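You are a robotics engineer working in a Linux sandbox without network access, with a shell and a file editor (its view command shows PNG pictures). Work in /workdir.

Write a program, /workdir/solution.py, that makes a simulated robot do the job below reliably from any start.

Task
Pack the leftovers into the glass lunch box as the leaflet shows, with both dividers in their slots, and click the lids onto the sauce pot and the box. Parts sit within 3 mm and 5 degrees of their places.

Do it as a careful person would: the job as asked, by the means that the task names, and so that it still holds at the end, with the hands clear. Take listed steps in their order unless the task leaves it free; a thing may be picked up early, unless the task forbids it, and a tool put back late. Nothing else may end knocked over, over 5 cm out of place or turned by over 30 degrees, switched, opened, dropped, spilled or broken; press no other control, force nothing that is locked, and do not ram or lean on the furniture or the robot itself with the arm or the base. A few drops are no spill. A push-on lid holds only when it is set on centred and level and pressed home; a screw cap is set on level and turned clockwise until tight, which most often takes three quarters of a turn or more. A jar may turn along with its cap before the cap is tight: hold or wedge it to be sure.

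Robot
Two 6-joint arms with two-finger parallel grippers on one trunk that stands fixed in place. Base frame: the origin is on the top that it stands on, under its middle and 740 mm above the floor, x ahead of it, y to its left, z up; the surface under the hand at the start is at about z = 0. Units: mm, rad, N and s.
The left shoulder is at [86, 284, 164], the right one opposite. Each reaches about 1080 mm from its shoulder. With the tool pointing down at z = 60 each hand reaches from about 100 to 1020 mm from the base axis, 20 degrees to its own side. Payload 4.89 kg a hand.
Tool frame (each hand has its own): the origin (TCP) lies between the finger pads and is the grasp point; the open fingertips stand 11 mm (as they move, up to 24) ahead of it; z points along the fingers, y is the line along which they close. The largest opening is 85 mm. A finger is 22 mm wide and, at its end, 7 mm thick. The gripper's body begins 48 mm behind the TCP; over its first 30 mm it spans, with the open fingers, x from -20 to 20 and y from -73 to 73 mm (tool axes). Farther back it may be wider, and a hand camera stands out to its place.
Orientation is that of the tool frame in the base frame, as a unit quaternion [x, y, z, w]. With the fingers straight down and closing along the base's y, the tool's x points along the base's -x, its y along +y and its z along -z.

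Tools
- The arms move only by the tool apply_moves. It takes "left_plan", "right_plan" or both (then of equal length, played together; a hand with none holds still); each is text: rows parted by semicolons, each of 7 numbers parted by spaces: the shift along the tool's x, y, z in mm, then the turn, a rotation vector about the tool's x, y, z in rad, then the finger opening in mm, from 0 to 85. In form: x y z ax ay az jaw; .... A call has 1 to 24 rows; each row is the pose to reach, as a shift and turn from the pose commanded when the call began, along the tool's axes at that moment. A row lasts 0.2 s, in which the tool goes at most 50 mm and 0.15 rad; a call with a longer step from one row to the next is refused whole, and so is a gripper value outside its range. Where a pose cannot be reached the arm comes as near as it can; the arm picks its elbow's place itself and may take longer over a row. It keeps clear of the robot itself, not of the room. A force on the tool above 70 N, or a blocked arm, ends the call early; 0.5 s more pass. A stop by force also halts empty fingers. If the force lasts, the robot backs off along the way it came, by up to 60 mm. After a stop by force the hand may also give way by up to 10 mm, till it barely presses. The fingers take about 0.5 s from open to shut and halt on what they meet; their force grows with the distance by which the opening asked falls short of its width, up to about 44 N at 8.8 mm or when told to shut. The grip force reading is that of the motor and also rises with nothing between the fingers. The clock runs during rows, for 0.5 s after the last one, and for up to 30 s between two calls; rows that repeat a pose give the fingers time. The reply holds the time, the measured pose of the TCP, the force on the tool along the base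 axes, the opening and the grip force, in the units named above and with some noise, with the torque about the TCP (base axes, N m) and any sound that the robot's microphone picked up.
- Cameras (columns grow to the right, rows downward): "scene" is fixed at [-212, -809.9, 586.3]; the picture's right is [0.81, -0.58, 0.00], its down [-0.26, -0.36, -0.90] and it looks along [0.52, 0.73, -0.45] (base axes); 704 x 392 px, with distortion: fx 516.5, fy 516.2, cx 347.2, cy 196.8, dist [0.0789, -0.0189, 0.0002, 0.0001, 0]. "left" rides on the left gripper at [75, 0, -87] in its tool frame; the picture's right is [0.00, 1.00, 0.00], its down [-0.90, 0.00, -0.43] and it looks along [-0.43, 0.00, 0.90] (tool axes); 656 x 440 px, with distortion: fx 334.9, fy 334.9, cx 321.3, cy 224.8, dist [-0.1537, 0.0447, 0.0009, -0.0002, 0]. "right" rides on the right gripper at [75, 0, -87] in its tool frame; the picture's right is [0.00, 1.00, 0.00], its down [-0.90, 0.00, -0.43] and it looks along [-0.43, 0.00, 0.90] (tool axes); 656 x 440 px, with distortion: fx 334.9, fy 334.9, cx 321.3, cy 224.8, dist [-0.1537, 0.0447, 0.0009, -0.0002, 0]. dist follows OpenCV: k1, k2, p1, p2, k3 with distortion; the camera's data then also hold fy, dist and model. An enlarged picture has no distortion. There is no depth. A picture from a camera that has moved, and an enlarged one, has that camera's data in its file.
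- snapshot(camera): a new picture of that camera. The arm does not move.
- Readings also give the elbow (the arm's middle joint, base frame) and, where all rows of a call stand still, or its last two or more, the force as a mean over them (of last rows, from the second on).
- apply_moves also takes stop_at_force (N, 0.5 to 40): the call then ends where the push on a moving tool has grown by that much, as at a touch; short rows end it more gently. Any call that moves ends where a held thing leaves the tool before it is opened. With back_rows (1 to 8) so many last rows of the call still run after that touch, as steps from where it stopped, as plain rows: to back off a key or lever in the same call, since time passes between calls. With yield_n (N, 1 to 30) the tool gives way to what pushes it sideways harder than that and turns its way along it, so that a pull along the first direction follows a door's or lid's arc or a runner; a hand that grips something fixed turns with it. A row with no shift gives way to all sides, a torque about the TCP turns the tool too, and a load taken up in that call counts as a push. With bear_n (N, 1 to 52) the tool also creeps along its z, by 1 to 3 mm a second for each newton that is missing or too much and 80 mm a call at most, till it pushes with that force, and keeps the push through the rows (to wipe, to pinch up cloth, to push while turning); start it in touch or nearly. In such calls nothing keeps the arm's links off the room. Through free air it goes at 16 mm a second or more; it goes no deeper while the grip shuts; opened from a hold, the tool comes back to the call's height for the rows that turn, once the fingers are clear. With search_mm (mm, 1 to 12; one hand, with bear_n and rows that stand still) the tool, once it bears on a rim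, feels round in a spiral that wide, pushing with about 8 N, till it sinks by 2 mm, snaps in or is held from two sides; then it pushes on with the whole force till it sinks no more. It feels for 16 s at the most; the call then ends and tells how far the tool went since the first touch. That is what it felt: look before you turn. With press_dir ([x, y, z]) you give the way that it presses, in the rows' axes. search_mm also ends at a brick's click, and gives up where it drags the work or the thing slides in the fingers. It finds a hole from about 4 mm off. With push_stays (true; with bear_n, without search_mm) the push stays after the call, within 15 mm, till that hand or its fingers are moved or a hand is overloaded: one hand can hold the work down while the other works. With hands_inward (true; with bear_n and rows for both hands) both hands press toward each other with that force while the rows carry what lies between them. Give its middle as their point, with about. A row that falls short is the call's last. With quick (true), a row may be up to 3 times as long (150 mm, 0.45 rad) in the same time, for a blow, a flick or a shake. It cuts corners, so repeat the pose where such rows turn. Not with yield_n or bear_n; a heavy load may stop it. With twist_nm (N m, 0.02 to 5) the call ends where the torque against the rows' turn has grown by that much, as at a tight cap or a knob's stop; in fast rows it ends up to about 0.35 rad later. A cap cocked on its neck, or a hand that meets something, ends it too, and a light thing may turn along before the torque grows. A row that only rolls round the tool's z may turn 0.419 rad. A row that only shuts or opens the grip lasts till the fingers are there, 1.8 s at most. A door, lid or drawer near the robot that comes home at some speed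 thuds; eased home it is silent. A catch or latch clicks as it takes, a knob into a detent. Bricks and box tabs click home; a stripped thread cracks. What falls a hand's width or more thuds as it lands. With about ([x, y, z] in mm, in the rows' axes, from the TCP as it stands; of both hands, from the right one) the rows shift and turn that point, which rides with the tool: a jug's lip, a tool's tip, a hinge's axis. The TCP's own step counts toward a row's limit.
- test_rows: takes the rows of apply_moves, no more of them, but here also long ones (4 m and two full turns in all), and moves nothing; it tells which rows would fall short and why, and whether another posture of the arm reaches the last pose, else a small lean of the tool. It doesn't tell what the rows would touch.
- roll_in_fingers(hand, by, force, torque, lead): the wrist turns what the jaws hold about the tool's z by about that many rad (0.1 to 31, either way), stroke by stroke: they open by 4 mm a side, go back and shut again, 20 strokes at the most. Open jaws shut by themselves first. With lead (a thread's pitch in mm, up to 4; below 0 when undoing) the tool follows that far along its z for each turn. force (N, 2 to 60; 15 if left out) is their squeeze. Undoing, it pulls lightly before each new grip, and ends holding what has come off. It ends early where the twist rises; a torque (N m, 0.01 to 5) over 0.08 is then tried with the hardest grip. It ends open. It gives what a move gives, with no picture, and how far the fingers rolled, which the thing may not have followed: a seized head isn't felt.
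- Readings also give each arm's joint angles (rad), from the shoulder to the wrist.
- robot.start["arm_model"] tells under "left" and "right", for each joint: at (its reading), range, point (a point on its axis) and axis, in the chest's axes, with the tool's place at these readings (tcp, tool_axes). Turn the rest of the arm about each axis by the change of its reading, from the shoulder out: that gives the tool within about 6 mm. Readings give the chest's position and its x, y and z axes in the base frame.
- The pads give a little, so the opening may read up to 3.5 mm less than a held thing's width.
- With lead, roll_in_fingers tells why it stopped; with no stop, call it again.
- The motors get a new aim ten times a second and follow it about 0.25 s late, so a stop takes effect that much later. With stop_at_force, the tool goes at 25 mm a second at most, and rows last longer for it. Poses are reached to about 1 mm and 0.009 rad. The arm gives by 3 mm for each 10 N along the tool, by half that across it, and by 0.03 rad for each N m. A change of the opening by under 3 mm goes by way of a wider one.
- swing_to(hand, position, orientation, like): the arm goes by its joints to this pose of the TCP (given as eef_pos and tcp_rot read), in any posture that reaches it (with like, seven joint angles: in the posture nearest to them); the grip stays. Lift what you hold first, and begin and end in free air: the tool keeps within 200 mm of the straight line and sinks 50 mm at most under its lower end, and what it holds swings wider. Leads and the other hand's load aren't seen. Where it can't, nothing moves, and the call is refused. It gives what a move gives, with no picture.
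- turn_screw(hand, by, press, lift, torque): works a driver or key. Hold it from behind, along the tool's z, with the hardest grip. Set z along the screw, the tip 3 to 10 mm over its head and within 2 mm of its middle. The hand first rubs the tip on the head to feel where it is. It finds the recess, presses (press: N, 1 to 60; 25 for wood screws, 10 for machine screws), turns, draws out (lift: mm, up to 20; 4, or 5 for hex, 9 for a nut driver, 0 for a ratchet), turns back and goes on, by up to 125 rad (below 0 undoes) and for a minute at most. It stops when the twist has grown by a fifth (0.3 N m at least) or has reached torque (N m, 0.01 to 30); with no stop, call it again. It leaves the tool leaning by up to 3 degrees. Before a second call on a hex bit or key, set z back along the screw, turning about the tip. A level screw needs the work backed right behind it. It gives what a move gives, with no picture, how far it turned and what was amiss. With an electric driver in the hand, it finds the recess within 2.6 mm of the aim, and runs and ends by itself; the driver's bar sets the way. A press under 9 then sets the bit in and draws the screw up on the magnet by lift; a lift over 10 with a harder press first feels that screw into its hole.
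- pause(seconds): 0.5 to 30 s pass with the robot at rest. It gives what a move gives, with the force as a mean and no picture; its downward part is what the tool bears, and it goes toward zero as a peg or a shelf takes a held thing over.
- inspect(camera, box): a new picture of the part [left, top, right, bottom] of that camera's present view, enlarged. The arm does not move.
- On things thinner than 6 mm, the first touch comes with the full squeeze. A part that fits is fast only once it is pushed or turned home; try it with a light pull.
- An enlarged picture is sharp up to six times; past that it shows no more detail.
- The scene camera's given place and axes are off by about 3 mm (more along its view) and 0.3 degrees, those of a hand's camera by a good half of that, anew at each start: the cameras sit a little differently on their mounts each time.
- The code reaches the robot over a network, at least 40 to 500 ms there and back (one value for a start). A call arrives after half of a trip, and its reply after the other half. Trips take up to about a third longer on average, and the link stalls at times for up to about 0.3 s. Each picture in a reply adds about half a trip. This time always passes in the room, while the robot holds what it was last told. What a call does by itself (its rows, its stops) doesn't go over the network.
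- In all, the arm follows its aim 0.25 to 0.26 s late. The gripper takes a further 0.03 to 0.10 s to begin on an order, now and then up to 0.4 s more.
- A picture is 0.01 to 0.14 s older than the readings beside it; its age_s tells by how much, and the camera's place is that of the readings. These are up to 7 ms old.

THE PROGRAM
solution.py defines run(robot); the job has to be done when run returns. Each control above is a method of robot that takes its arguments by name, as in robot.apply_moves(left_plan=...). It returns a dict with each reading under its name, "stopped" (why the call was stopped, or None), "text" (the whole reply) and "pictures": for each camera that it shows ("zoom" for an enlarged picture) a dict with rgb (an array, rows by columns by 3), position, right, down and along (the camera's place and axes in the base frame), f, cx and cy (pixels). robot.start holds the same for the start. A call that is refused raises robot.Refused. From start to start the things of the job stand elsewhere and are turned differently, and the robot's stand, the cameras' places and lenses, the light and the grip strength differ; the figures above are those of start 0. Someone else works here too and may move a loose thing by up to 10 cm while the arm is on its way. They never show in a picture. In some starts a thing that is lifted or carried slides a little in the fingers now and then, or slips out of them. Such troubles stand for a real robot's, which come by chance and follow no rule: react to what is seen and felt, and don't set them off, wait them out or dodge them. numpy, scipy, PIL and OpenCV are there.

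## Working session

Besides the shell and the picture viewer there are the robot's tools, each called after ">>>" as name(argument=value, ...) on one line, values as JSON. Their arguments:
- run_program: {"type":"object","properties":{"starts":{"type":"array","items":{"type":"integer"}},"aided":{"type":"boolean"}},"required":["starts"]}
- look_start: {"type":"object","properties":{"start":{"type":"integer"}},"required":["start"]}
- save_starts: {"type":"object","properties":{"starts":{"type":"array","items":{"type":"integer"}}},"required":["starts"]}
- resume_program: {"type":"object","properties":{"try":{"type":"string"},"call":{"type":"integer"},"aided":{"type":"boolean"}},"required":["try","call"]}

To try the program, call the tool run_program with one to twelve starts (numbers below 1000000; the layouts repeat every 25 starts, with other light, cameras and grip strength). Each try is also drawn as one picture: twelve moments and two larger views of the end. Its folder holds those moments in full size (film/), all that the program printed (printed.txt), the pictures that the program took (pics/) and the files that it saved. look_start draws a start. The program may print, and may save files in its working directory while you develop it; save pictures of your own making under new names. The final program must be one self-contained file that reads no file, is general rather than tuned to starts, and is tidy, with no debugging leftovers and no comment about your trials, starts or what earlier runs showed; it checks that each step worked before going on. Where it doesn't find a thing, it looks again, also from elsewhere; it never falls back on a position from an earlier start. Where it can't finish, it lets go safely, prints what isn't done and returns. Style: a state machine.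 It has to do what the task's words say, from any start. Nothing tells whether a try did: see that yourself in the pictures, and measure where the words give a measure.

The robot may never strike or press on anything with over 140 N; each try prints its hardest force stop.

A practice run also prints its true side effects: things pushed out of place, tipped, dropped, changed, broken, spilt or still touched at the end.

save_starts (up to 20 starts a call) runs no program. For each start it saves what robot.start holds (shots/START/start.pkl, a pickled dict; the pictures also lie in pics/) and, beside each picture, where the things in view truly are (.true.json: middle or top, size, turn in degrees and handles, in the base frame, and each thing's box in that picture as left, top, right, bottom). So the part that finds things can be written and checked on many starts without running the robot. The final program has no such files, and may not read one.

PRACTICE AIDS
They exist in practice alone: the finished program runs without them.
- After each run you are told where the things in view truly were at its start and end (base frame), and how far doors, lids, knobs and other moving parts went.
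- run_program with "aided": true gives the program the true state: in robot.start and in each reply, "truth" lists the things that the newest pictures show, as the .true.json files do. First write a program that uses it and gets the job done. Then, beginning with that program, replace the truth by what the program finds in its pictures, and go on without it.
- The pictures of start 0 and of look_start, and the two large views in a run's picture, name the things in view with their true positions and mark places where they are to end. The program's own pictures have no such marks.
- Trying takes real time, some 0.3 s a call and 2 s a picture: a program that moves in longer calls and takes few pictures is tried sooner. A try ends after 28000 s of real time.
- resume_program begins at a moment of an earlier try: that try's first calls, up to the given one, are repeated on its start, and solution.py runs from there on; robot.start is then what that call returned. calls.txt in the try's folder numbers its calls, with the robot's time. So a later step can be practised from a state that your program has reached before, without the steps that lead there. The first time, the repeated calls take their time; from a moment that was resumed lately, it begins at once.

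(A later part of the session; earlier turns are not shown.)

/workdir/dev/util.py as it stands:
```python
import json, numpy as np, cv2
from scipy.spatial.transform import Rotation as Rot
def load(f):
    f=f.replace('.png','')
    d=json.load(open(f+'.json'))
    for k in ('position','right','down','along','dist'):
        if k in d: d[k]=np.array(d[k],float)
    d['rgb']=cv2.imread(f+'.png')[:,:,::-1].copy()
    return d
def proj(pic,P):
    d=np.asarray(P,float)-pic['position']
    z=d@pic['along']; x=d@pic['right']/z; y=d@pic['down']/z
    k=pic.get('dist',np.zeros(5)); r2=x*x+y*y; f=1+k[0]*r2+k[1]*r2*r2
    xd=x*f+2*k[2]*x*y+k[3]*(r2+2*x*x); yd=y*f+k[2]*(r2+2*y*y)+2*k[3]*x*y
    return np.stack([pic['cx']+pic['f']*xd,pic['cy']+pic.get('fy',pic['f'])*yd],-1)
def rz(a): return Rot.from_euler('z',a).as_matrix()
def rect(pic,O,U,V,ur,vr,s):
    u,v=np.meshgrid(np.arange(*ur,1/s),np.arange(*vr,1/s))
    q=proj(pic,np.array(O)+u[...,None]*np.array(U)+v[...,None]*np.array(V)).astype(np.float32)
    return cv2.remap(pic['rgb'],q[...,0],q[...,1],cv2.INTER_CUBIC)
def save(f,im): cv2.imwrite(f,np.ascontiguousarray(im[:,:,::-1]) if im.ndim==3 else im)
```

>>> run_program(starts=[100,101,102,103,104,105,106,107,108,109,110,111], aided=true)

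```text
start 100: the program ran to its end; ended at 647 s after 407 calls; force stops 0; side effects: none; picture: runs/030_start100/film.png
truly, at the start (base frame, mm): glass lunch box middle [368.0, -19.0, 30.0], turned 43.0 degrees; divider middle [281.0, 190.0, 31.0], turned -71.0 degrees; divider middle [297.0, 145.0, 31.0], turned -71.0 degrees; meatball middle [460.0, 130.0, 16.0], turned -84.0 degrees; meatball middle [497.0, 366.0, 21.0], turned 16.0 degrees; cornbread middle [233.0, 447.0, 17.0], turned -37.0 degrees; sauce pot lid middle [436.0, -231.0, 6.0], turned 102.0 degrees; lunch box lid middle [444.0, -378.0, 21.0], turned 161.0 degrees; leaflet middle [614.0, 9.0, 133.0], turned -93.0 degrees; supper plate middle [421.0, 370.0, 10.0], turned -82.0 degrees; drying block middle [289.0, 167.0, 12.0], turned -71.0 degrees
truly, at the end (base frame, mm): glass lunch box middle [368.0, -18.0, 30.0], turned 43.0 degrees; divider middle [345.0, -39.0, 31.0], turned -137.0 degrees; divider middle [392.0, 3.0, 31.0], turned -137.0 degrees; meatball middle [440.0, -4.0, 22.0], turned 161.0 degrees; meatball middle [414.0, 25.0, 22.0], turned -153.0 degrees; meatball middle [387.0, 51.0, 22.0], turned -109.0 degrees; cornbread middle [369.0, -18.0, 23.0], turned -137.0 degrees; sauce pot middle [323.0, -61.0, 24.0], turned 92.0 degrees; sauce pot lid middle [323.0, -61.0, 41.0], turned 139.0 degrees; lunch box lid middle [368.0, -18.0, 70.0], turned -137.0 degrees; supper plate middle [421.0, 370.0, 10.0], turned -82.0 degrees; drying block middle [289.0, 167.0, 12.0], turned -71.0 degrees
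setbacks 1

start 101: the program ran to its end; ended at 742 s after 473 calls; force stops 0; side effects: none; picture: runs/030_start101/film.png
truly, at the start (base frame, mm): glass lunch box middle [384.0, 38.0, 30.0], turned 13.0 degrees; divider middle [233.0, 230.0, 31.0], turned -89.0 degrees; divider middle [234.0, 182.0, 31.0], turned -89.0 degrees; meatball middle [509.0, 404.0, 21.0], turned -94.0 degrees; meatball middle [499.0, 537.0, 16.0], turned -8.0 degrees; meatball middle [441.0, 453.0, 21.0], turned -13.0 degrees; cornbread middle [166.0, 61.0, 17.0], turned 170.0 degrees; sauce pot middle [216.0, -104.0, 18.0], turned 115.0 degrees; sauce pot lid middle [329.0, -101.0, 6.0], turned -177.0 degrees; lunch box lid middle [265.0, -301.0, 21.0], turned -49.0 degrees; leaflet middle [620.0, -10.0, 133.0], turned -90.0 degrees; supper plate middle [445.0, 385.0, 10.0], turned -93.0 degrees; drying block middle [234.0, 206.0, 12.0], turned -89.0 degrees
truly, at the end (base frame, mm): glass lunch box middle [386.0, 36.0, 30.0], turned 13.0 degrees; divider middle [355.0, 30.0, 31.0], turned 13.0 degrees; divider middle [417.0, 42.0, 31.0], turned -167.0 degrees; meatball middle [318.0, 60.0, 22.0], turned -93.0 degrees; meatball middle [334.0, -16.0, 22.0], turned 119.0 degrees; meatball middle [326.0, 23.0, 22.0], turned 77.0 degrees; cornbread middle [386.0, 38.0, 23.0], turned -167.0 degrees; sauce pot middle [447.0, 49.0, 24.0], turned 28.0 degrees; sauce pot lid middle [447.0, 49.0, 41.0], turned 163.0 degrees; lunch box lid middle [386.0, 36.0, 70.0], turned 13.0 degrees; supper plate middle [445.0, 385.0, 10.0], turned -93.0 degrees; drying block middle [234.0, 203.0, 12.0], turned -89.0 degrees
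setbacks 3

start 102: the program ran to its end; ended at 619 s after 366 calls; force stops 0; side effects: none; picture: runs/030_start102/film.png
truly, at the start (base frame, mm): glass lunch box middle [363.0, -159.0, 30.0], turned -88.0 degrees; divider middle [287.0, 113.0, 31.0], turned -118.0 degrees; divider middle [265.0, 71.0, 31.0], turned -118.0 degrees; meatball middle [435.0, 182.0, 16.0], turned 118.0 degrees; meatball middle [424.0, 517.0, 16.0], turned 23.0 degrees; cornbread middle [505.0, 296.0, 17.0], turned -19.0 degrees; sauce pot lid middle [423.0, 63.0, 6.0], turned 124.0 degrees; lunch box lid middle [255.0, -437.0, 21.0], turned 43.0 degrees; leaflet middle [618.0, -6.0, 133.0], turned -89.0 degrees; supper plate middle [360.0, 342.0, 10.0], turned -90.0 degrees
truly, at the end (base frame, mm): glass lunch box middle [362.0, -158.0, 30.0], turned -87.0 degrees; divider middle [364.0, -189.0, 31.0], turned -87.0 degrees; divider middle [359.0, -128.0, 31.0], turned -87.0 degrees; meatball middle [358.0, -97.0, 22.0], turned 106.0 degrees; meatball middle [399.0, -93.0, 22.0], turned 111.0 degrees; meatball middle [320.0, -97.0, 22.0], turned 60.0 degrees; cornbread middle [362.0, -159.0, 23.0], turned -87.0 degrees; sauce pot middle [364.0, -220.0, 24.0], turned -61.0 degrees; lunch box lid middle [362.0, -158.0, 70.0], turned 93.0 degrees; supper plate middle [360.0, 342.0, 10.0], turned -90.0 degrees; drying block middle [276.0, 91.0, 12.0], turned -118.0 degrees; leaflet middle [618.0, -6.0, 133.0], turned -89.0 degrees
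setbacks 0

start 103: the program ran to its end; ended at 518 s after 330 calls; force stops 0; side effects: none; picture: runs/030_start103/film.png
truly, at the start (base frame, mm): glass lunch box middle [187.0, 76.0, 30.0], turned 9.0 degrees; divider middle [271.0, 250.0, 31.0], turned -81.0 degrees; divider middle [279.0, 203.0, 31.0], turned -81.0 degrees; meatball middle [515.0, 325.0, 16.0], turned -65.0 degrees; meatball middle [453.0, 325.0, 16.0], turned 145.0 degrees; meatball middle [433.0, 103.0, 16.0], turned -55.0 degrees; cornbread middle [553.0, 419.0, 17.0], turned -34.0 degrees; sauce pot middle [213.0, -180.0, 18.0], turned -50.0 degrees; sauce pot lid middle [343.0, -21.0, 6.0], turned -29.0 degrees; lunch box lid middle [488.0, -265.0, 21.0], turned 164.0 degrees; leaflet middle [605.0, 61.0, 133.0], turned -92.0 degrees; supper plate middle [360.0, 442.0, 10.0], turned -90.0 degrees; drying block middle [275.0, 226.0, 12.0], turned -81.0 degrees
truly, at the end (base frame, mm): glass lunch box middle [189.0, 75.0, 30.0], turned 9.0 degrees; divider middle [159.0, 70.0, 31.0], turned -171.0 degrees; divider middle [220.0, 80.0, 31.0], turned 9.0 degrees; meatball middle [256.0, 47.0, 22.0], turned -177.0 degrees; meatball middle [251.0, 86.0, 22.0], turned 84.0 degrees; meatball middle [245.0, 123.0, 22.0], turned -4.0 degrees; cornbread middle [190.0, 75.0, 23.0], turned -171.0 degrees; sauce pot middle [128.0, 66.0, 24.0], turned 43.0 degrees; lunch box lid middle [189.0, 75.0, 70.0], turned -171.0 degrees; supper plate middle [360.0, 442.0, 10.0], turned -90.0 degrees; drying block middle [275.0, 226.0, 12.0], turned -81.0 degrees
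setbacks 0

start 104: the program ran to its end; ended at 576 s after 364 calls; force stops 0; side effects: none; picture: runs/030_start104/film.png
truly, at the start (base frame, mm): glass lunch box middle [290.0, -130.0, 30.0], turned 170.0 degrees; divider middle [251.0, 124.0, 31.0], turned -85.0 degrees; divider middle [255.0, 76.0, 31.0], turned -85.0 degrees; meatball middle [328.0, 228.0, 21.0], turned 86.0 degrees; meatball middle [414.0, 149.0, 16.0], turned -165.0 degrees; meatball middle [449.0, 304.0, 16.0], turned 111.0 degrees; sauce pot lid middle [399.0, 21.0, 6.0], turned -46.0 degrees; lunch box lid middle [343.0, -386.0, 21.0], turned -12.0 degrees; leaflet middle [576.0, -10.0, 133.0], turned -90.0 degrees; supper plate middle [310.0, 292.0, 10.0], turned -90.0 degrees; drying block middle [253.0, 100.0, 12.0], turned -85.0 degrees
truly, at the end (base frame, mm): glass lunch box middle [289.0, -133.0, 30.0], turned 169.0 degrees; divider middle [258.0, -126.0, 31.0], turned 169.0 degrees; divider middle [319.0, -138.0, 31.0], turned 170.0 degrees; meatball middle [228.0, -122.0, 22.0], turned -1.0 degrees; meatball middle [235.0, -85.0, 22.0], turned 174.0 degrees; meatball middle [222.0, -160.0, 22.0], turned 107.0 degrees; cornbread middle [289.0, -134.0, 23.0], turned 169.0 degrees; sauce pot middle [352.0, -144.0, 24.0], turned -135.0 degrees; sauce pot lid middle [352.0, -144.0, 41.0], turned -83.0 degrees; lunch box lid middle [289.0, -133.0, 70.0], turned -11.0 degrees; supper plate middle [310.0, 292.0, 10.0], turned -90.0 degrees; drying block middle [253.0, 98.0, 12.0], turned -85.0 degrees; leaflet middle [576.0, -10.0, 133.0], turned -90.0 degrees
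setbacks 1

start 105: the program ran to its end; ended at 573 s after 371 calls; force stops 0; side effects: none; picture: runs/030_start105/film.png
truly, at the start (base frame, mm): glass lunch box middle [369.0, 42.0, 30.0], turned 9.0 degrees; divider middle [186.0, 252.0, 31.0], turned -55.0 degrees; divider middle [213.0, 212.0, 31.0], turned -55.0 degrees; meatball middle [522.0, 438.0, 16.0], turned 33.0 degrees; meatball middle [473.0, 562.0, 16.0], turned 85.0 degrees; meatball middle [364.0, 437.0, 21.0], turned 97.0 degrees; cornbread middle [329.0, 230.0, 17.0], turned 52.0 degrees; sauce pot middle [400.0, -101.0, 18.0], turned -32.0 degrees; sauce pot lid middle [181.0, 69.0, 6.0], turned 19.0 degrees; lunch box lid middle [200.0, -177.0, 21.0], turned 19.0 degrees; leaflet middle [607.0, 171.0, 133.0], turned -89.0 degrees; supper plate middle [359.0, 435.0, 10.0], turned -90.0 degrees; drying block middle [199.0, 232.0, 12.0], turned -55.0 degrees
truly, at the end (base frame, mm): glass lunch box middle [369.0, 42.0, 30.0], turned 8.0 degrees; divider middle [399.0, 47.0, 31.0], turned 8.0 degrees; divider middle [338.0, 38.0, 31.0], turned 9.0 degrees; meatball middle [302.0, 71.0, 22.0], turned -25.0 degrees; meatball middle [314.0, -5.0, 22.0], turned 82.0 degrees; meatball middle [308.0, 33.0, 22.0], turned 5.0 degrees; cornbread middle [369.0, 42.0, 23.0], turned 9.0 degrees; sauce pot middle [431.0, 51.0, 24.0], turned 0.0 degrees; sauce pot lid middle [431.0, 51.0, 41.0], turned 57.0 degrees; lunch box lid middle [369.0, 42.0, 70.0], turned 8.0 degrees; supper plate middle [359.0, 435.0, 10.0], turned -90.0 degrees; leaflet middle [607.0, 171.0, 133.0], turned -89.0 degrees; drying block middle [199.0, 232.0, 12.0], turned -55.0 degrees
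setbacks 0

start 106: the program ran to its end; ended at 728 s after 387 calls; force stops 0; side effects: none; picture: runs/030_start106/film.png
truly, at the start (base frame, mm): glass lunch box middle [220.0, -40.0, 30.0], turned 167.0 degrees; divider middle [224.0, 149.0, 31.0], turned -72.0 degrees; divider middle [239.0, 104.0, 31.0], turned -72.0 degrees; meatball middle [239.0, 349.0, 16.0], turned -171.0 degrees; meatball middle [411.0, 139.0, 16.0], turned 165.0 degrees; meatball middle [601.0, 382.0, 16.0], turned -75.0 degrees; cornbread middle [84.0, 160.0, 17.0], turned -95.0 degrees; sauce pot middle [392.0, -59.0, 18.0], turned 173.0 degrees; sauce pot lid middle [402.0, 24.0, 6.0], turned -3.0 degrees; lunch box lid middle [287.0, -300.0, 21.0], turned -30.0 degrees; leaflet middle [619.0, -78.0, 133.0], turned -88.0 degrees; supper plate middle [360.0, 342.0, 10.0], turned -90.0 degrees
truly, at the end (base frame, mm): glass lunch box middle [216.0, -31.0, 30.0], turned 167.0 degrees; divider middle [185.0, -25.0, 31.0], turned -13.0 degrees; divider middle [246.0, -38.0, 31.0], turned -13.0 degrees; meatball middle [285.0, -6.0, 22.0], turned 168.0 degrees; meatball middle [276.0, -44.0, 22.0], turned 120.0 degrees; meatball middle [268.0, -82.0, 22.0], turned 170.0 degrees; cornbread middle [215.0, -31.0, 23.0], turned -13.0 degrees; sauce pot middle [154.0, -18.0, 24.0], turned 87.0 degrees; sauce pot lid middle [154.0, -18.0, 41.0], turned -92.0 degrees; lunch box lid middle [216.0, -31.0, 70.0], turned -12.0 degrees; supper plate middle [360.0, 342.0, 10.0], turned -90.0 degrees; drying block middle [231.0, 127.0, 12.0], turned -72.0 degrees
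setbacks 1

start 107: the program ran to its end; ended at 602 s after 348 calls; force stops 0; side effects: none; picture: runs/030_start107/film.png
truly, at the start (base frame, mm): glass lunch box middle [205.0, 15.0, 30.0], turned -177.0 degrees; divider middle [218.0, 188.0, 31.0], turned -88.0 degrees; divider middle [220.0, 140.0, 31.0], turned -88.0 degrees; meatball middle [386.0, 22.0, 16.0], turned -44.0 degrees; meatball middle [471.0, 241.0, 16.0], turned -100.0 degrees; meatball middle [363.0, 403.0, 21.0], turned -144.0 degrees; sauce pot middle [220.0, -133.0, 18.0], turned 29.0 degrees; sauce pot lid middle [367.0, -206.0, 6.0], turned -64.0 degrees; lunch box lid middle [345.0, -400.0, 21.0], turned 159.0 degrees; supper plate middle [418.0, 376.0, 10.0], turned -87.0 degrees; leaflet middle [627.0, -2.0, 133.0], turned -92.0 degrees
truly, at the end (base frame, mm): glass lunch box middle [204.0, 14.0, 30.0], turned -176.0 degrees; divider middle [173.0, 11.0, 31.0], turned -176.0 degrees; divider middle [235.0, 16.0, 31.0], turned -176.0 degrees; meatball middle [263.0, 55.0, 22.0], turned 8.0 degrees; meatball middle [268.0, -21.0, 22.0], turned 144.0 degrees; meatball middle [266.0, 18.0, 22.0], turned 136.0 degrees; cornbread middle [204.0, 14.0, 23.0], turned -176.0 degrees; sauce pot middle [142.0, 9.0, 24.0], turned 108.0 degrees; lunch box lid middle [204.0, 14.0, 70.0], turned -176.0 degrees; supper plate middle [418.0, 376.0, 10.0], turned -87.0 degrees; drying block middle [219.0, 164.0, 12.0], turned -88.0 degrees
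setbacks 0

start 108: the program ran to its end; ended at 650 s after 376 calls; force stops 0; side effects: none; picture: runs/030_start108/film.png
truly, at the start (base frame, mm): glass lunch box middle [267.0, -10.0, 30.0], turned 179.0 degrees; divider middle [291.0, 253.0, 31.0], turned -74.0 degrees; divider middle [304.0, 207.0, 31.0], turned -74.0 degrees; meatball middle [355.0, 102.0, 16.0], turned -164.0 degrees; meatball middle [293.0, 445.0, 16.0], turned 97.0 degrees; meatball middle [195.0, 233.0, 16.0], turned -14.0 degrees; cornbread middle [510.0, 427.0, 22.0], turned -126.0 degrees; sauce pot middle [456.0, -249.0, 18.0], turned 5.0 degrees; sauce pot lid middle [442.0, 170.0, 6.0], turned -134.0 degrees; lunch box lid middle [245.0, -330.0, 21.0], turned -32.0 degrees; leaflet middle [623.0, 33.0, 133.0], turned -92.0 degrees; drying block middle [298.0, 230.0, 12.0], turned -74.0 degrees; supper plate middle [496.0, 400.0, 10.0], turned -73.0 degrees
truly, at the end (base frame, mm): glass lunch box middle [269.0, -9.0, 30.0], turned 179.0 degrees; divider middle [301.0, -9.0, 31.0], turned 180.0 degrees; divider middle [238.0, -8.0, 31.0], turned 180.0 degrees; meatball middle [330.0, -10.0, 22.0], turned 160.0 degrees; meatball middle [331.0, -48.0, 22.0], turned -101.0 degrees; cornbread middle [268.0, -9.0, 23.0], turned 179.0 degrees; sauce pot middle [206.0, -9.0, 24.0], turned 117.0 degrees; sauce pot lid middle [206.0, -9.0, 41.0], turned 123.0 degrees; lunch box lid middle [269.0, -9.0, 70.0], turned -1.0 degrees; supper plate middle [496.0, 400.0, 10.0], turned -73.0 degrees; drying block middle [297.0, 232.0, 12.0], turned -74.0 degrees
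setbacks 1

start 109: the program ran to its end; ended at 831 s after 455 calls; force stops 0; side effects: none; picture: runs/030_start109/film.png
truly, at the start (base frame, mm): glass lunch box middle [402.0, -85.0, 30.0], turned -12.0 degrees; divider middle [415.0, 168.0, 31.0], turned -109.0 degrees; divider middle [400.0, 122.0, 31.0], turned -109.0 degrees; meatball middle [374.0, 493.0, 16.0], turned -63.0 degrees; meatball middle [463.0, 247.0, 16.0], turned 12.0 degrees; meatball middle [561.0, 426.0, 16.0], turned -34.0 degrees; cornbread middle [103.0, 226.0, 17.0], turned -102.0 degrees; sauce pot middle [212.0, 29.0, 18.0], turned -164.0 degrees; sauce pot lid middle [485.0, -399.0, 6.0], turned -26.0 degrees; lunch box lid middle [281.0, -335.0, 21.0], turned -101.0 degrees; leaflet middle [633.0, -32.0, 133.0], turned -91.0 degrees; drying block middle [407.0, 145.0, 12.0], turned -109.0 degrees; supper plate middle [360.0, 342.0, 10.0], turned -90.0 degrees
truly, at the end (base frame, mm): glass lunch box middle [402.0, -84.0, 30.0], turned -12.0 degrees; divider middle [432.0, -91.0, 31.0], turned 168.0 degrees; divider middle [372.0, -77.0, 31.0], turned 168.0 degrees; meatball middle [333.0, -108.0, 22.0], turned 32.0 degrees; meatball middle [342.0, -72.0, 22.0], turned -34.0 degrees; meatball middle [350.0, -34.0, 22.0], turned 18.0 degrees; cornbread middle [402.0, -84.0, 23.0], turned -12.0 degrees; sauce pot middle [463.0, -98.0, 24.0], turned -120.0 degrees; sauce pot lid middle [463.0, -98.0, 41.0], turned 89.0 degrees; lunch box lid middle [402.0, -84.0, 70.0], turned -12.0 degrees; supper plate middle [360.0, 342.0, 10.0], turned -90.0 degrees; drying block middle [407.0, 144.0, 12.0], turned -109.0 degrees
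setbacks 2

start 110: the program ran to its end; ended at 536 s after 337 calls; force stops 0; side effects: none; picture: runs/030_start110/film.png
truly, at the start (base frame, mm): glass lunch box middle [205.0, -11.0, 30.0], turned -55.0 degrees; divider middle [228.0, 197.0, 31.0], turned -76.0 degrees; divider middle [240.0, 151.0, 31.0], turned -76.0 degrees; meatball middle [275.0, 293.0, 16.0], turned 0.0 degrees; meatball middle [469.0, 316.0, 16.0], turned -79.0 degrees; meatball middle [427.0, 150.0, 16.0], turned -16.0 degrees; cornbread middle [393.0, -21.0, 17.0], turned 26.0 degrees; sauce pot lid middle [441.0, -151.0, 6.0], turned -179.0 degrees; lunch box lid middle [390.0, -298.0, 21.0], turned -163.0 degrees; leaflet middle [632.0, -9.0, 133.0], turned -89.0 degrees; supper plate middle [360.0, 392.0, 10.0], turned -90.0 degrees
truly, at the end (base frame, mm): glass lunch box middle [205.0, -11.0, 30.0], turned -55.0 degrees; divider middle [223.0, -36.0, 31.0], turned -56.0 degrees; divider middle [188.0, 14.0, 31.0], turned -56.0 degrees; meatball middle [137.0, 18.0, 22.0], turned 65.0 degrees; meatball middle [170.0, 41.0, 22.0], turned -159.0 degrees; meatball middle [202.0, 61.0, 22.0], turned 14.0 degrees; cornbread middle [205.0, -12.0, 23.0], turned 125.0 degrees; sauce pot middle [240.0, -64.0, 24.0], turned 16.0 degrees; sauce pot lid middle [240.0, -64.0, 41.0], turned -106.0 degrees; lunch box lid middle [205.0, -11.0, 70.0], turned -56.0 degrees; supper plate middle [360.0, 392.0, 10.0], turned -90.0 degrees; drying block middle [234.0, 174.0, 12.0], turned -76.0 degrees
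setbacks 0

start 111: the program ran to its end; ended at 534 s after 333 calls; force stops 0; side effects: none; picture: runs/030_start111/film.png
truly, at the start (base frame, mm): glass lunch box middle [377.0, -1.0, 30.0], turned 91.0 degrees; divider middle [219.0, 291.0, 31.0], turned -76.0 degrees; divider middle [231.0, 244.0, 31.0], turned -76.0 degrees; meatball middle [292.0, 135.0, 16.0], turned -115.0 degrees; meatball middle [394.0, 545.0, 16.0], turned 24.0 degrees; cornbread middle [543.0, 340.0, 17.0], turned -133.0 degrees; sauce pot middle [143.0, 22.0, 18.0], turned 5.0 degrees; sauce pot lid middle [240.0, -37.0, 6.0], turned 81.0 degrees; lunch box lid middle [324.0, -300.0, 21.0], turned 160.0 degrees; leaflet middle [567.0, 61.0, 133.0], turned -88.0 degrees; supper plate middle [310.0, 442.0, 10.0], turned -90.0 degrees; drying block middle [225.0, 268.0, 12.0], turned -76.0 degrees
truly, at the end (base frame, mm): glass lunch box middle [378.0, 0.0, 30.0], turned 91.0 degrees; divider middle [377.0, 31.0, 31.0], turned -89.0 degrees; divider middle [380.0, -31.0, 31.0], turned -89.0 degrees; meatball middle [339.0, 61.0, 22.0], turned -20.0 degrees; meatball middle [377.0, 62.0, 22.0], turned -102.0 degrees; meatball middle [416.0, 63.0, 22.0], turned -93.0 degrees; cornbread middle [379.0, 0.0, 23.0], turned -89.0 degrees; sauce pot middle [380.0, -63.0, 24.0], turned 95.0 degrees; sauce pot lid middle [380.0, -63.0, 41.0], turned 154.0 degrees; lunch box lid middle [378.0, 0.0, 70.0], turned -89.0 degrees; supper plate middle [310.0, 442.0, 10.0], turned -90.0 degrees; drying block middle [225.0, 269.0, 12.0], turned -76.0 degrees; leaflet middle [567.0, 61.0, 133.0], turned -88.0 degrees
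setbacks 0
```

```bash
cd /workdir; python3 dev/sum.py 030 | cut -c1-260; cat dev/sum.py; ls runs/030_start100
```

```text
## 030_start100 407 d0.6/1.2 d1.8/0.3 m0.8/1.8 m0.3/0.5 m0.7/0.9 c0.8/0.0 s0.9/0.7 p2.2/0.9 p0.5/0.5 m1.0/0.9 m0.8/1.0 m0.7/0.9 c1.3/0.0 p0.7/0.5 b0.0/0.0
     49 LEFT TOOL; 67 STUDY divider x2; 280 SET_ASIDE cornbread; 297 SLID [-0.169 -0.172 7.457 0. -0. -0. ]; 363 NOTE adjust 66 0.0 [60.3 0.3 27.1] 0
## 030_start101 473 d0.7/0.2 d1.4/1.3 m1.3/1.9 m0.5/2.2 m3.3/2.1 m1.0/1.4 c1.5/1.0 s0.8/0.1 p3.3/2.9 p1.0/1.1 m1.5/0.5 m0.5/1.6 m1.0/1.4 c1.6/1.0 p0.9/1.1 b0.0/0.0
     60 divider met something on its way in; 66 SLID [-1.259 0.539 12.853 -0.01 -0. -0.005]; 74 RIM 0; 230 LEFT TOOL; 247 STUDY meatball; 289 NOTE adjust 37 8 [-63. -1.6 22.8] 137; 374 pot lid is not where it was; 424 NOTE adjust 66 0.0 [64.9 2.3 27.1] 180
## 030_start102 366 d0.8/0.9 d1.0/1.9 m1.0/0.6 m1.2/2.0 m2.6/1.7 m1.4/0.4 c1.3/1.4 s0.2/0.8 p0.7/0.4 m0.6/1.8 m1.3/2.0 m1.6/0.4 c0.2/1.4 p0.5/0.4 b0.0/0.0
     224 NOTE adjust 37 8 [-63. -0.5 22.8] -137
## 030_start103 330 d1.5/0.9 d0.8/0.6 m0.2/0.3 m0.9/0.8 m0.1/1.3 c0.9/1.0 s0.7/1.1 p0.2/1.1 m0.4/0.8 m0.5/0.8 m0.5/1.3 c0.6/1.0 p0.4/1.1 b0.0/0.0
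## 030_start104 364 d0.6/0.6 d0.6/0.7 d1.1/0.7 m1.1/2.9 m1.4/1.8 m2.2/2.4 m0.8/1.0 c0.9/1.0 s0.6/1.3 p1.4/1.8 m1.6/1.6 m1.5/2.0 m0.6/1.0 c0.9/1.0 p1.7/1.8 b0.0/0.0
     99 meatball is not where it was; 246 NOTE adjust 37 8 [-62.5 0. 22.8] 46
## 030_start105 371 d0.8/0.6 d0.6/1.3 m0.1/1.9 m1.0/1.1 m0.7/1.1 c0.5/1.0 s0.9/0.8 p0.9/1.3 m0.5/1.1 m0.8/1.9 m0.6/1.9 c0.8/0.0 p0.8/1.3 b0.0/0.0
     85 RIM 0; 89 RIM 1.2
## 030_start106 387 d1.3/1.0 d0.8/1.3 m0.5/0.8 m0.2/1.3 m0.0/0.1 c0.5/0.0 s0.1/0.1 p0.6/0.1 m0.6/0.8 m0.1/0.6 m0.1/0.1 c0.4/0.0 p0.7/0.1 b0.0/0.0
     80 SLID [-0.49 0.144 4.658 0. 0. -0.001]; 251 SET_ASIDE cornbread; 328 SLID [-0.049 -0.417 3.837 0. -0.001 -0. ]; 368 box is not where it was; 374 SLID [ 0.715 -0.347 10.996 -0. 0.002 -0. ]
## 030_start107 348 d0.4/0.6 d0.7/1.4 m0.9/0.8 m1.1/0.4 m0.2/0.5 c0.4/1.0 s0.6/0.5 p2.0/1.5 p0.8/0.8 m0.9/1.0 m0.7/1.4 m0.1/0.5 c0.7/1.0 p0.9/0.8 b0.0/0.0
     199 NOTE off wall [ 1.8 -0.3]; 218 SET_ASIDE cornbread; 306 NOTE adjust 66 0.0 [64. -1.3 27.1] 180
## 030_start108 376 d0.5/0.5 d0.6/0.5 m1.7/1.6 m0.2/1.0 m1.3/1.8 c1.4/1.0 s1.4/1.5 p1.1/0.5 m1.7/0.7 m0.1/0.7 m1.6/1.8 c1.2/1.0 p1.3/0.5 b0.0/0.0
     312 pot lid met something on its way in; 361 SLID [ 1.441 -0.49 1.35 0.008 0.071 -0.012]
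## 030_start109 455 d1.6/1.6 d0.2/0.8 m0.5/0.7 m0.6/1.3 m0.9/1.5 c0.9/1.0 s1.3/1.0 p0.6/0.1 m0.5/0.7 m1.1/1.3 m1.3/1.5 c1.2/1.0 p0.4/0.1 b0.0/0.0
     57 RIM 0; 62 RIM 1.2; 64 RIM -1.2; 91 LEFT TOOL; 107 STUDY divider; 153 meatball is not where it was; 331 SET_ASIDE cornbread; 441 SLID [-0.161 0.355 3.487 -0.002 -0.003 -0.001]
## 030_start110 337 d0.4/0.6 d1.0/0.4 m0.7/0.4 m0.6/1.8 m1.5/1.2 c0.4/1.0 s0.4/0.8 p0.6/2.0 m0.5/0.4 m1.3/1.8 m1.7/1.2 c0.5/1.0 p0.6/2.0 b0.0/0.0
     214 NOTE off wall [1.9 1.2]
## 030_start111 333 d0.5/0.5 d0.1/0.5 d0.8/1.1 m0.5/0.6 m0.8/0.6 m0.7/1.5 c0.2/0.0 s0.9/1.0 p1.9/2.0 p0.3/0.5 m0.4/0.9 m0.5/0.4 m0.8/1.5 c0.4/0.0 p0.5/0.5 b0.0/0.0
     290 NOTE adjust 66 0.0 [62.2 1.9 27.1] 0
import sys,glob,re
# sum.py RUN : one compact block a start
for d in sorted(glob.glob(f'/workdir/runs/{sys.argv[1]}_*'),key=lambda d:int(re.findall(r'\d+',d)[-1])):
    L=open(d+'/log.txt').read().split('\n'); out=[]; seats=[]
    for l in L:
        w=l.split()
        if len(w)<2: continue
        if w[1] in('TROUBLE','SLID','RIM','NOTE'): out.append(re.sub(r'stopped in row.*held thing left.*','LEFT TOOL',' '.join(w))[:150].replace('TROUBLE ','').replace('the ',''))
        if w[1]=='STATE' and w[2] in('SET_ASIDE','HAND_OVER','STUDY'): out.append(' '.join(w[:1]+w[2:-1]))
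        if w[1]=='mv' and 'thud' in l: out.append(w[0]+' thud')
        if w[1]=='SEAT':
            v=[[float(x) for x in g.split()] for g in re.findall(r'\[([^\]]*)\]',l)]
            if w[2]!='meatball' or 'NUDGE' not in L[L.index(l)+1]: seats.append(w[2][0]+'/'.join('%.1f'%((a[0]**2+a[1]**2)**.5) for a in v))
    print('##',d.split('/')[-1],L[-2].split()[0],' '.join(seats)); 
    o=[]
    for x in out:
        if o and o[-1][0].split()[1:]==x.split()[1:]: o[-1][1]+=1
        else: o.append([x,1])
    if o: print('    ','; '.join(x+(f' x{n}' if n>1 else '') for x,n in o))
calls.txt
film
film.png
log.txt
looks.pkl
pics
printed.txt
solution.py
```

View /workdir/runs/030_start100/film.png

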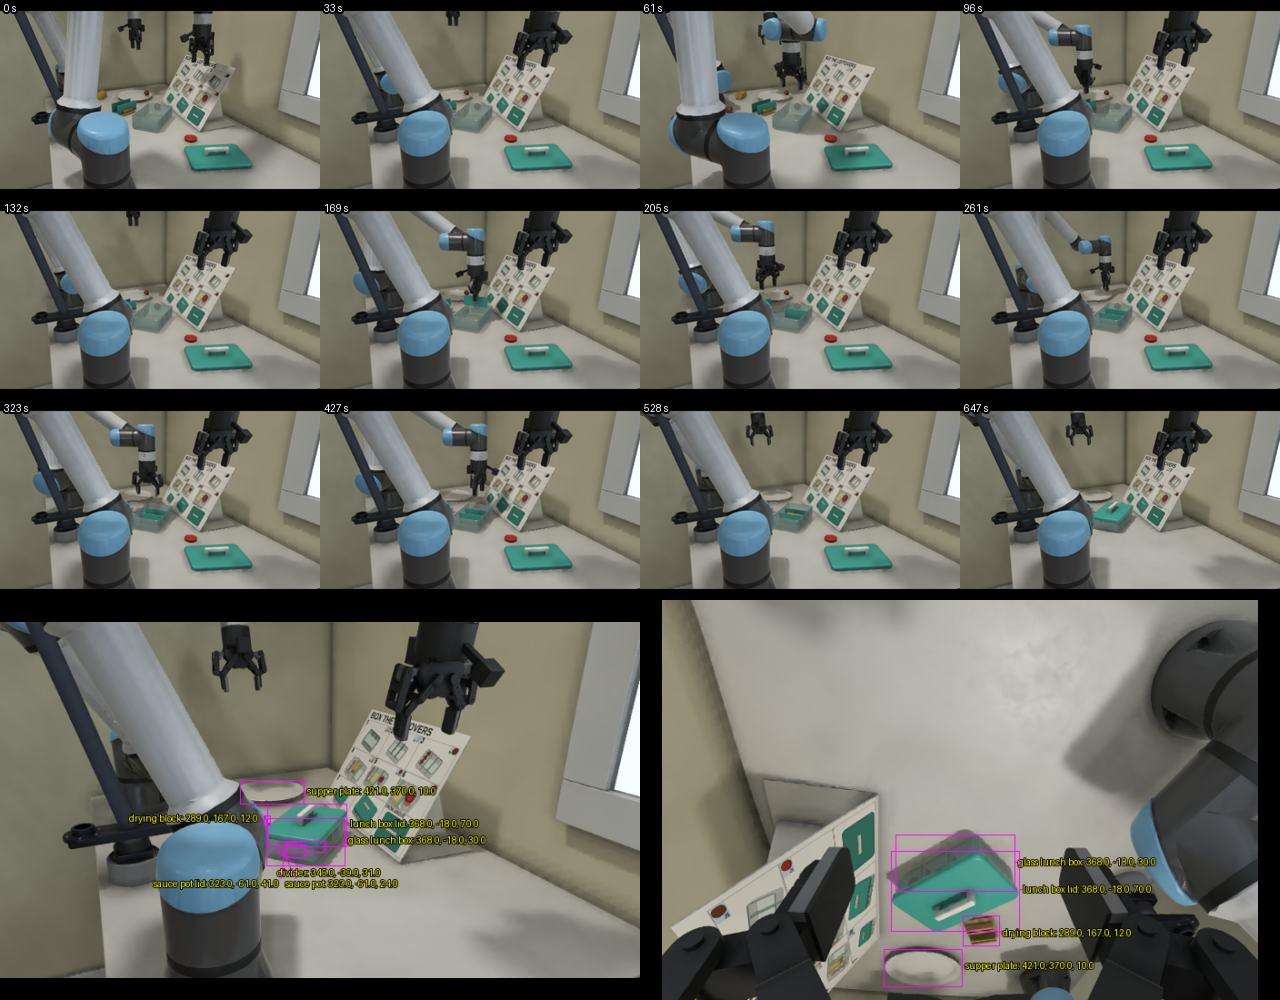

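```bash
cd /workdir; ls pics start0/pics | head -40
```

```text
pics:
a.png
b.png
m.png
m1.png
m2.png
panel4.png
panel5.png
panel6.png
scenes0.png
scenes1.png

start0/pics:
000_left.json
000_left.png
000_right.json
000_right.png
000_scene.json
000_scene.png
```

```bash
cd /workdir; cat dev/rep.py; ls runs/030_start100/pics | head -20; ls runs | grep -E "022|023"
```

```text
import sys,glob,json,time,pickle; sys.path.insert(0,'/workdir/dev')
import util, sol as S
from sol import *
KINDS={k.name:k for k in (BOX,BOX_LID,DIVIDER,CORNBREAD,MEATBALL,POT,POT_LID,BLOCK,PLATE,LEAFLET)}
def looks(d):
    out=[]; f=open(d+'/looks.pkl','rb'); fs=sorted((x for x in glob.glob(d+'/pics/*.png') if '/000_' not in x),key=lambda x:int(x.split('/')[-1].split('_')[0]))
    while True:
        try: out.append(pickle.load(f))
        except EOFError: break
    for L,x in zip(out,fs[-len(out):] if len(fs)>len(out) else fs): L['file']=x
    return out
def view(L,eye=None):
    if eye is None: eye=Eye(); eye.offset=L['offset']; eye.cast=L['cast']
    p=dict(L['pic']); p['rgb']=cv2.imread(L['file'])[:,:,::-1]
    return View(p,eye,[Solid(*s) for s in L['screens']])
def truth_things(Ls):
    T={}
    for L in Ls:
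        for t in L['truth']: T[t['name'],tuple(t['centre'])]=t
    inv={v:k for k,v in TRUE_NAMES.items()}; out=[]
    for t in T.values():
        k=KINDS.get(inv.get(t['name'],t['name']))
        if k is None: continue
        th=Thing(k); th.pose=frame(t['centre'])@turn('z',(t['yaw']+90*(k is LEAFLET))*DEG)
        if k is LEAFLET: th.pose[2,3]=0
        elif k.rest%1: th.pose[2,3]-=.5
        out.append(th)
    return out
def overlay(v,kind,pose,tr=None,size=330,pad=14):
    o=silhouettes(v,kind,pose); c=o[0][0]; lo=c.min(0)-pad; hi=c.max(0)+pad; sc=size/(hi-lo).max(); mid=(lo+hi)/2
    M=np.array([[sc,0,size/2-sc*mid[0]],[0,sc,size/2-sc*mid[1]]]); im=cv2.warpAffine(np.clip(v.rgb*1.25,0,255),M,(size,size),flags=cv2.INTER_LINEAR).astype(np.uint8)
    for c,_,_ in o: cv2.polylines(im,[np.round((c*sc+M[:,2])*16).astype(np.int32)],True,(255,255,0),1,cv2.LINE_AA,4)
    if tr is not None:
        for p in tr.pixels: cv2.circle(im,tuple(int(x) for x in np.round((p*sc+M[:,2])*16)),16,(255,0,255),-1,cv2.LINE_AA,4)
    return im
def grid(ims,cols,f='/workdir/pics/a.png'):
    ims=list(ims)+[0*ims[0]]*(-len(ims)%cols); util.save(f,np.vstack([np.hstack(ims[i:i+cols]) for i in range(0,len(ims),cols)]))

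def things_of(L):
    th=[]
    for name,pose in L['things']:
        t=Thing(KINDS[name]); t.pose=pose; th.append(t)
    return th
000_left.json
000_left.png
000_right.json
000_right.png
000_scene.json
000_scene.png
007_left.json
007_left.png
009_left.json
009_left.png
012_left.json
012_left.png
014_left.json
014_left.png
016_right.json
016_right.png
019_right.json
019_right.png
021_right.json
021_right.png
022_start14
022_start27
022_start35
022_start36
022_start37
022_start38
022_start39
022_start50
022_start51
022_start52
022_start53
022_start54
023_start55
023_start56
023_start57
023_start58
023_start59
023_start60
023_start61
023_start62
023_start63
023_start64
023_start75
023_start76
```

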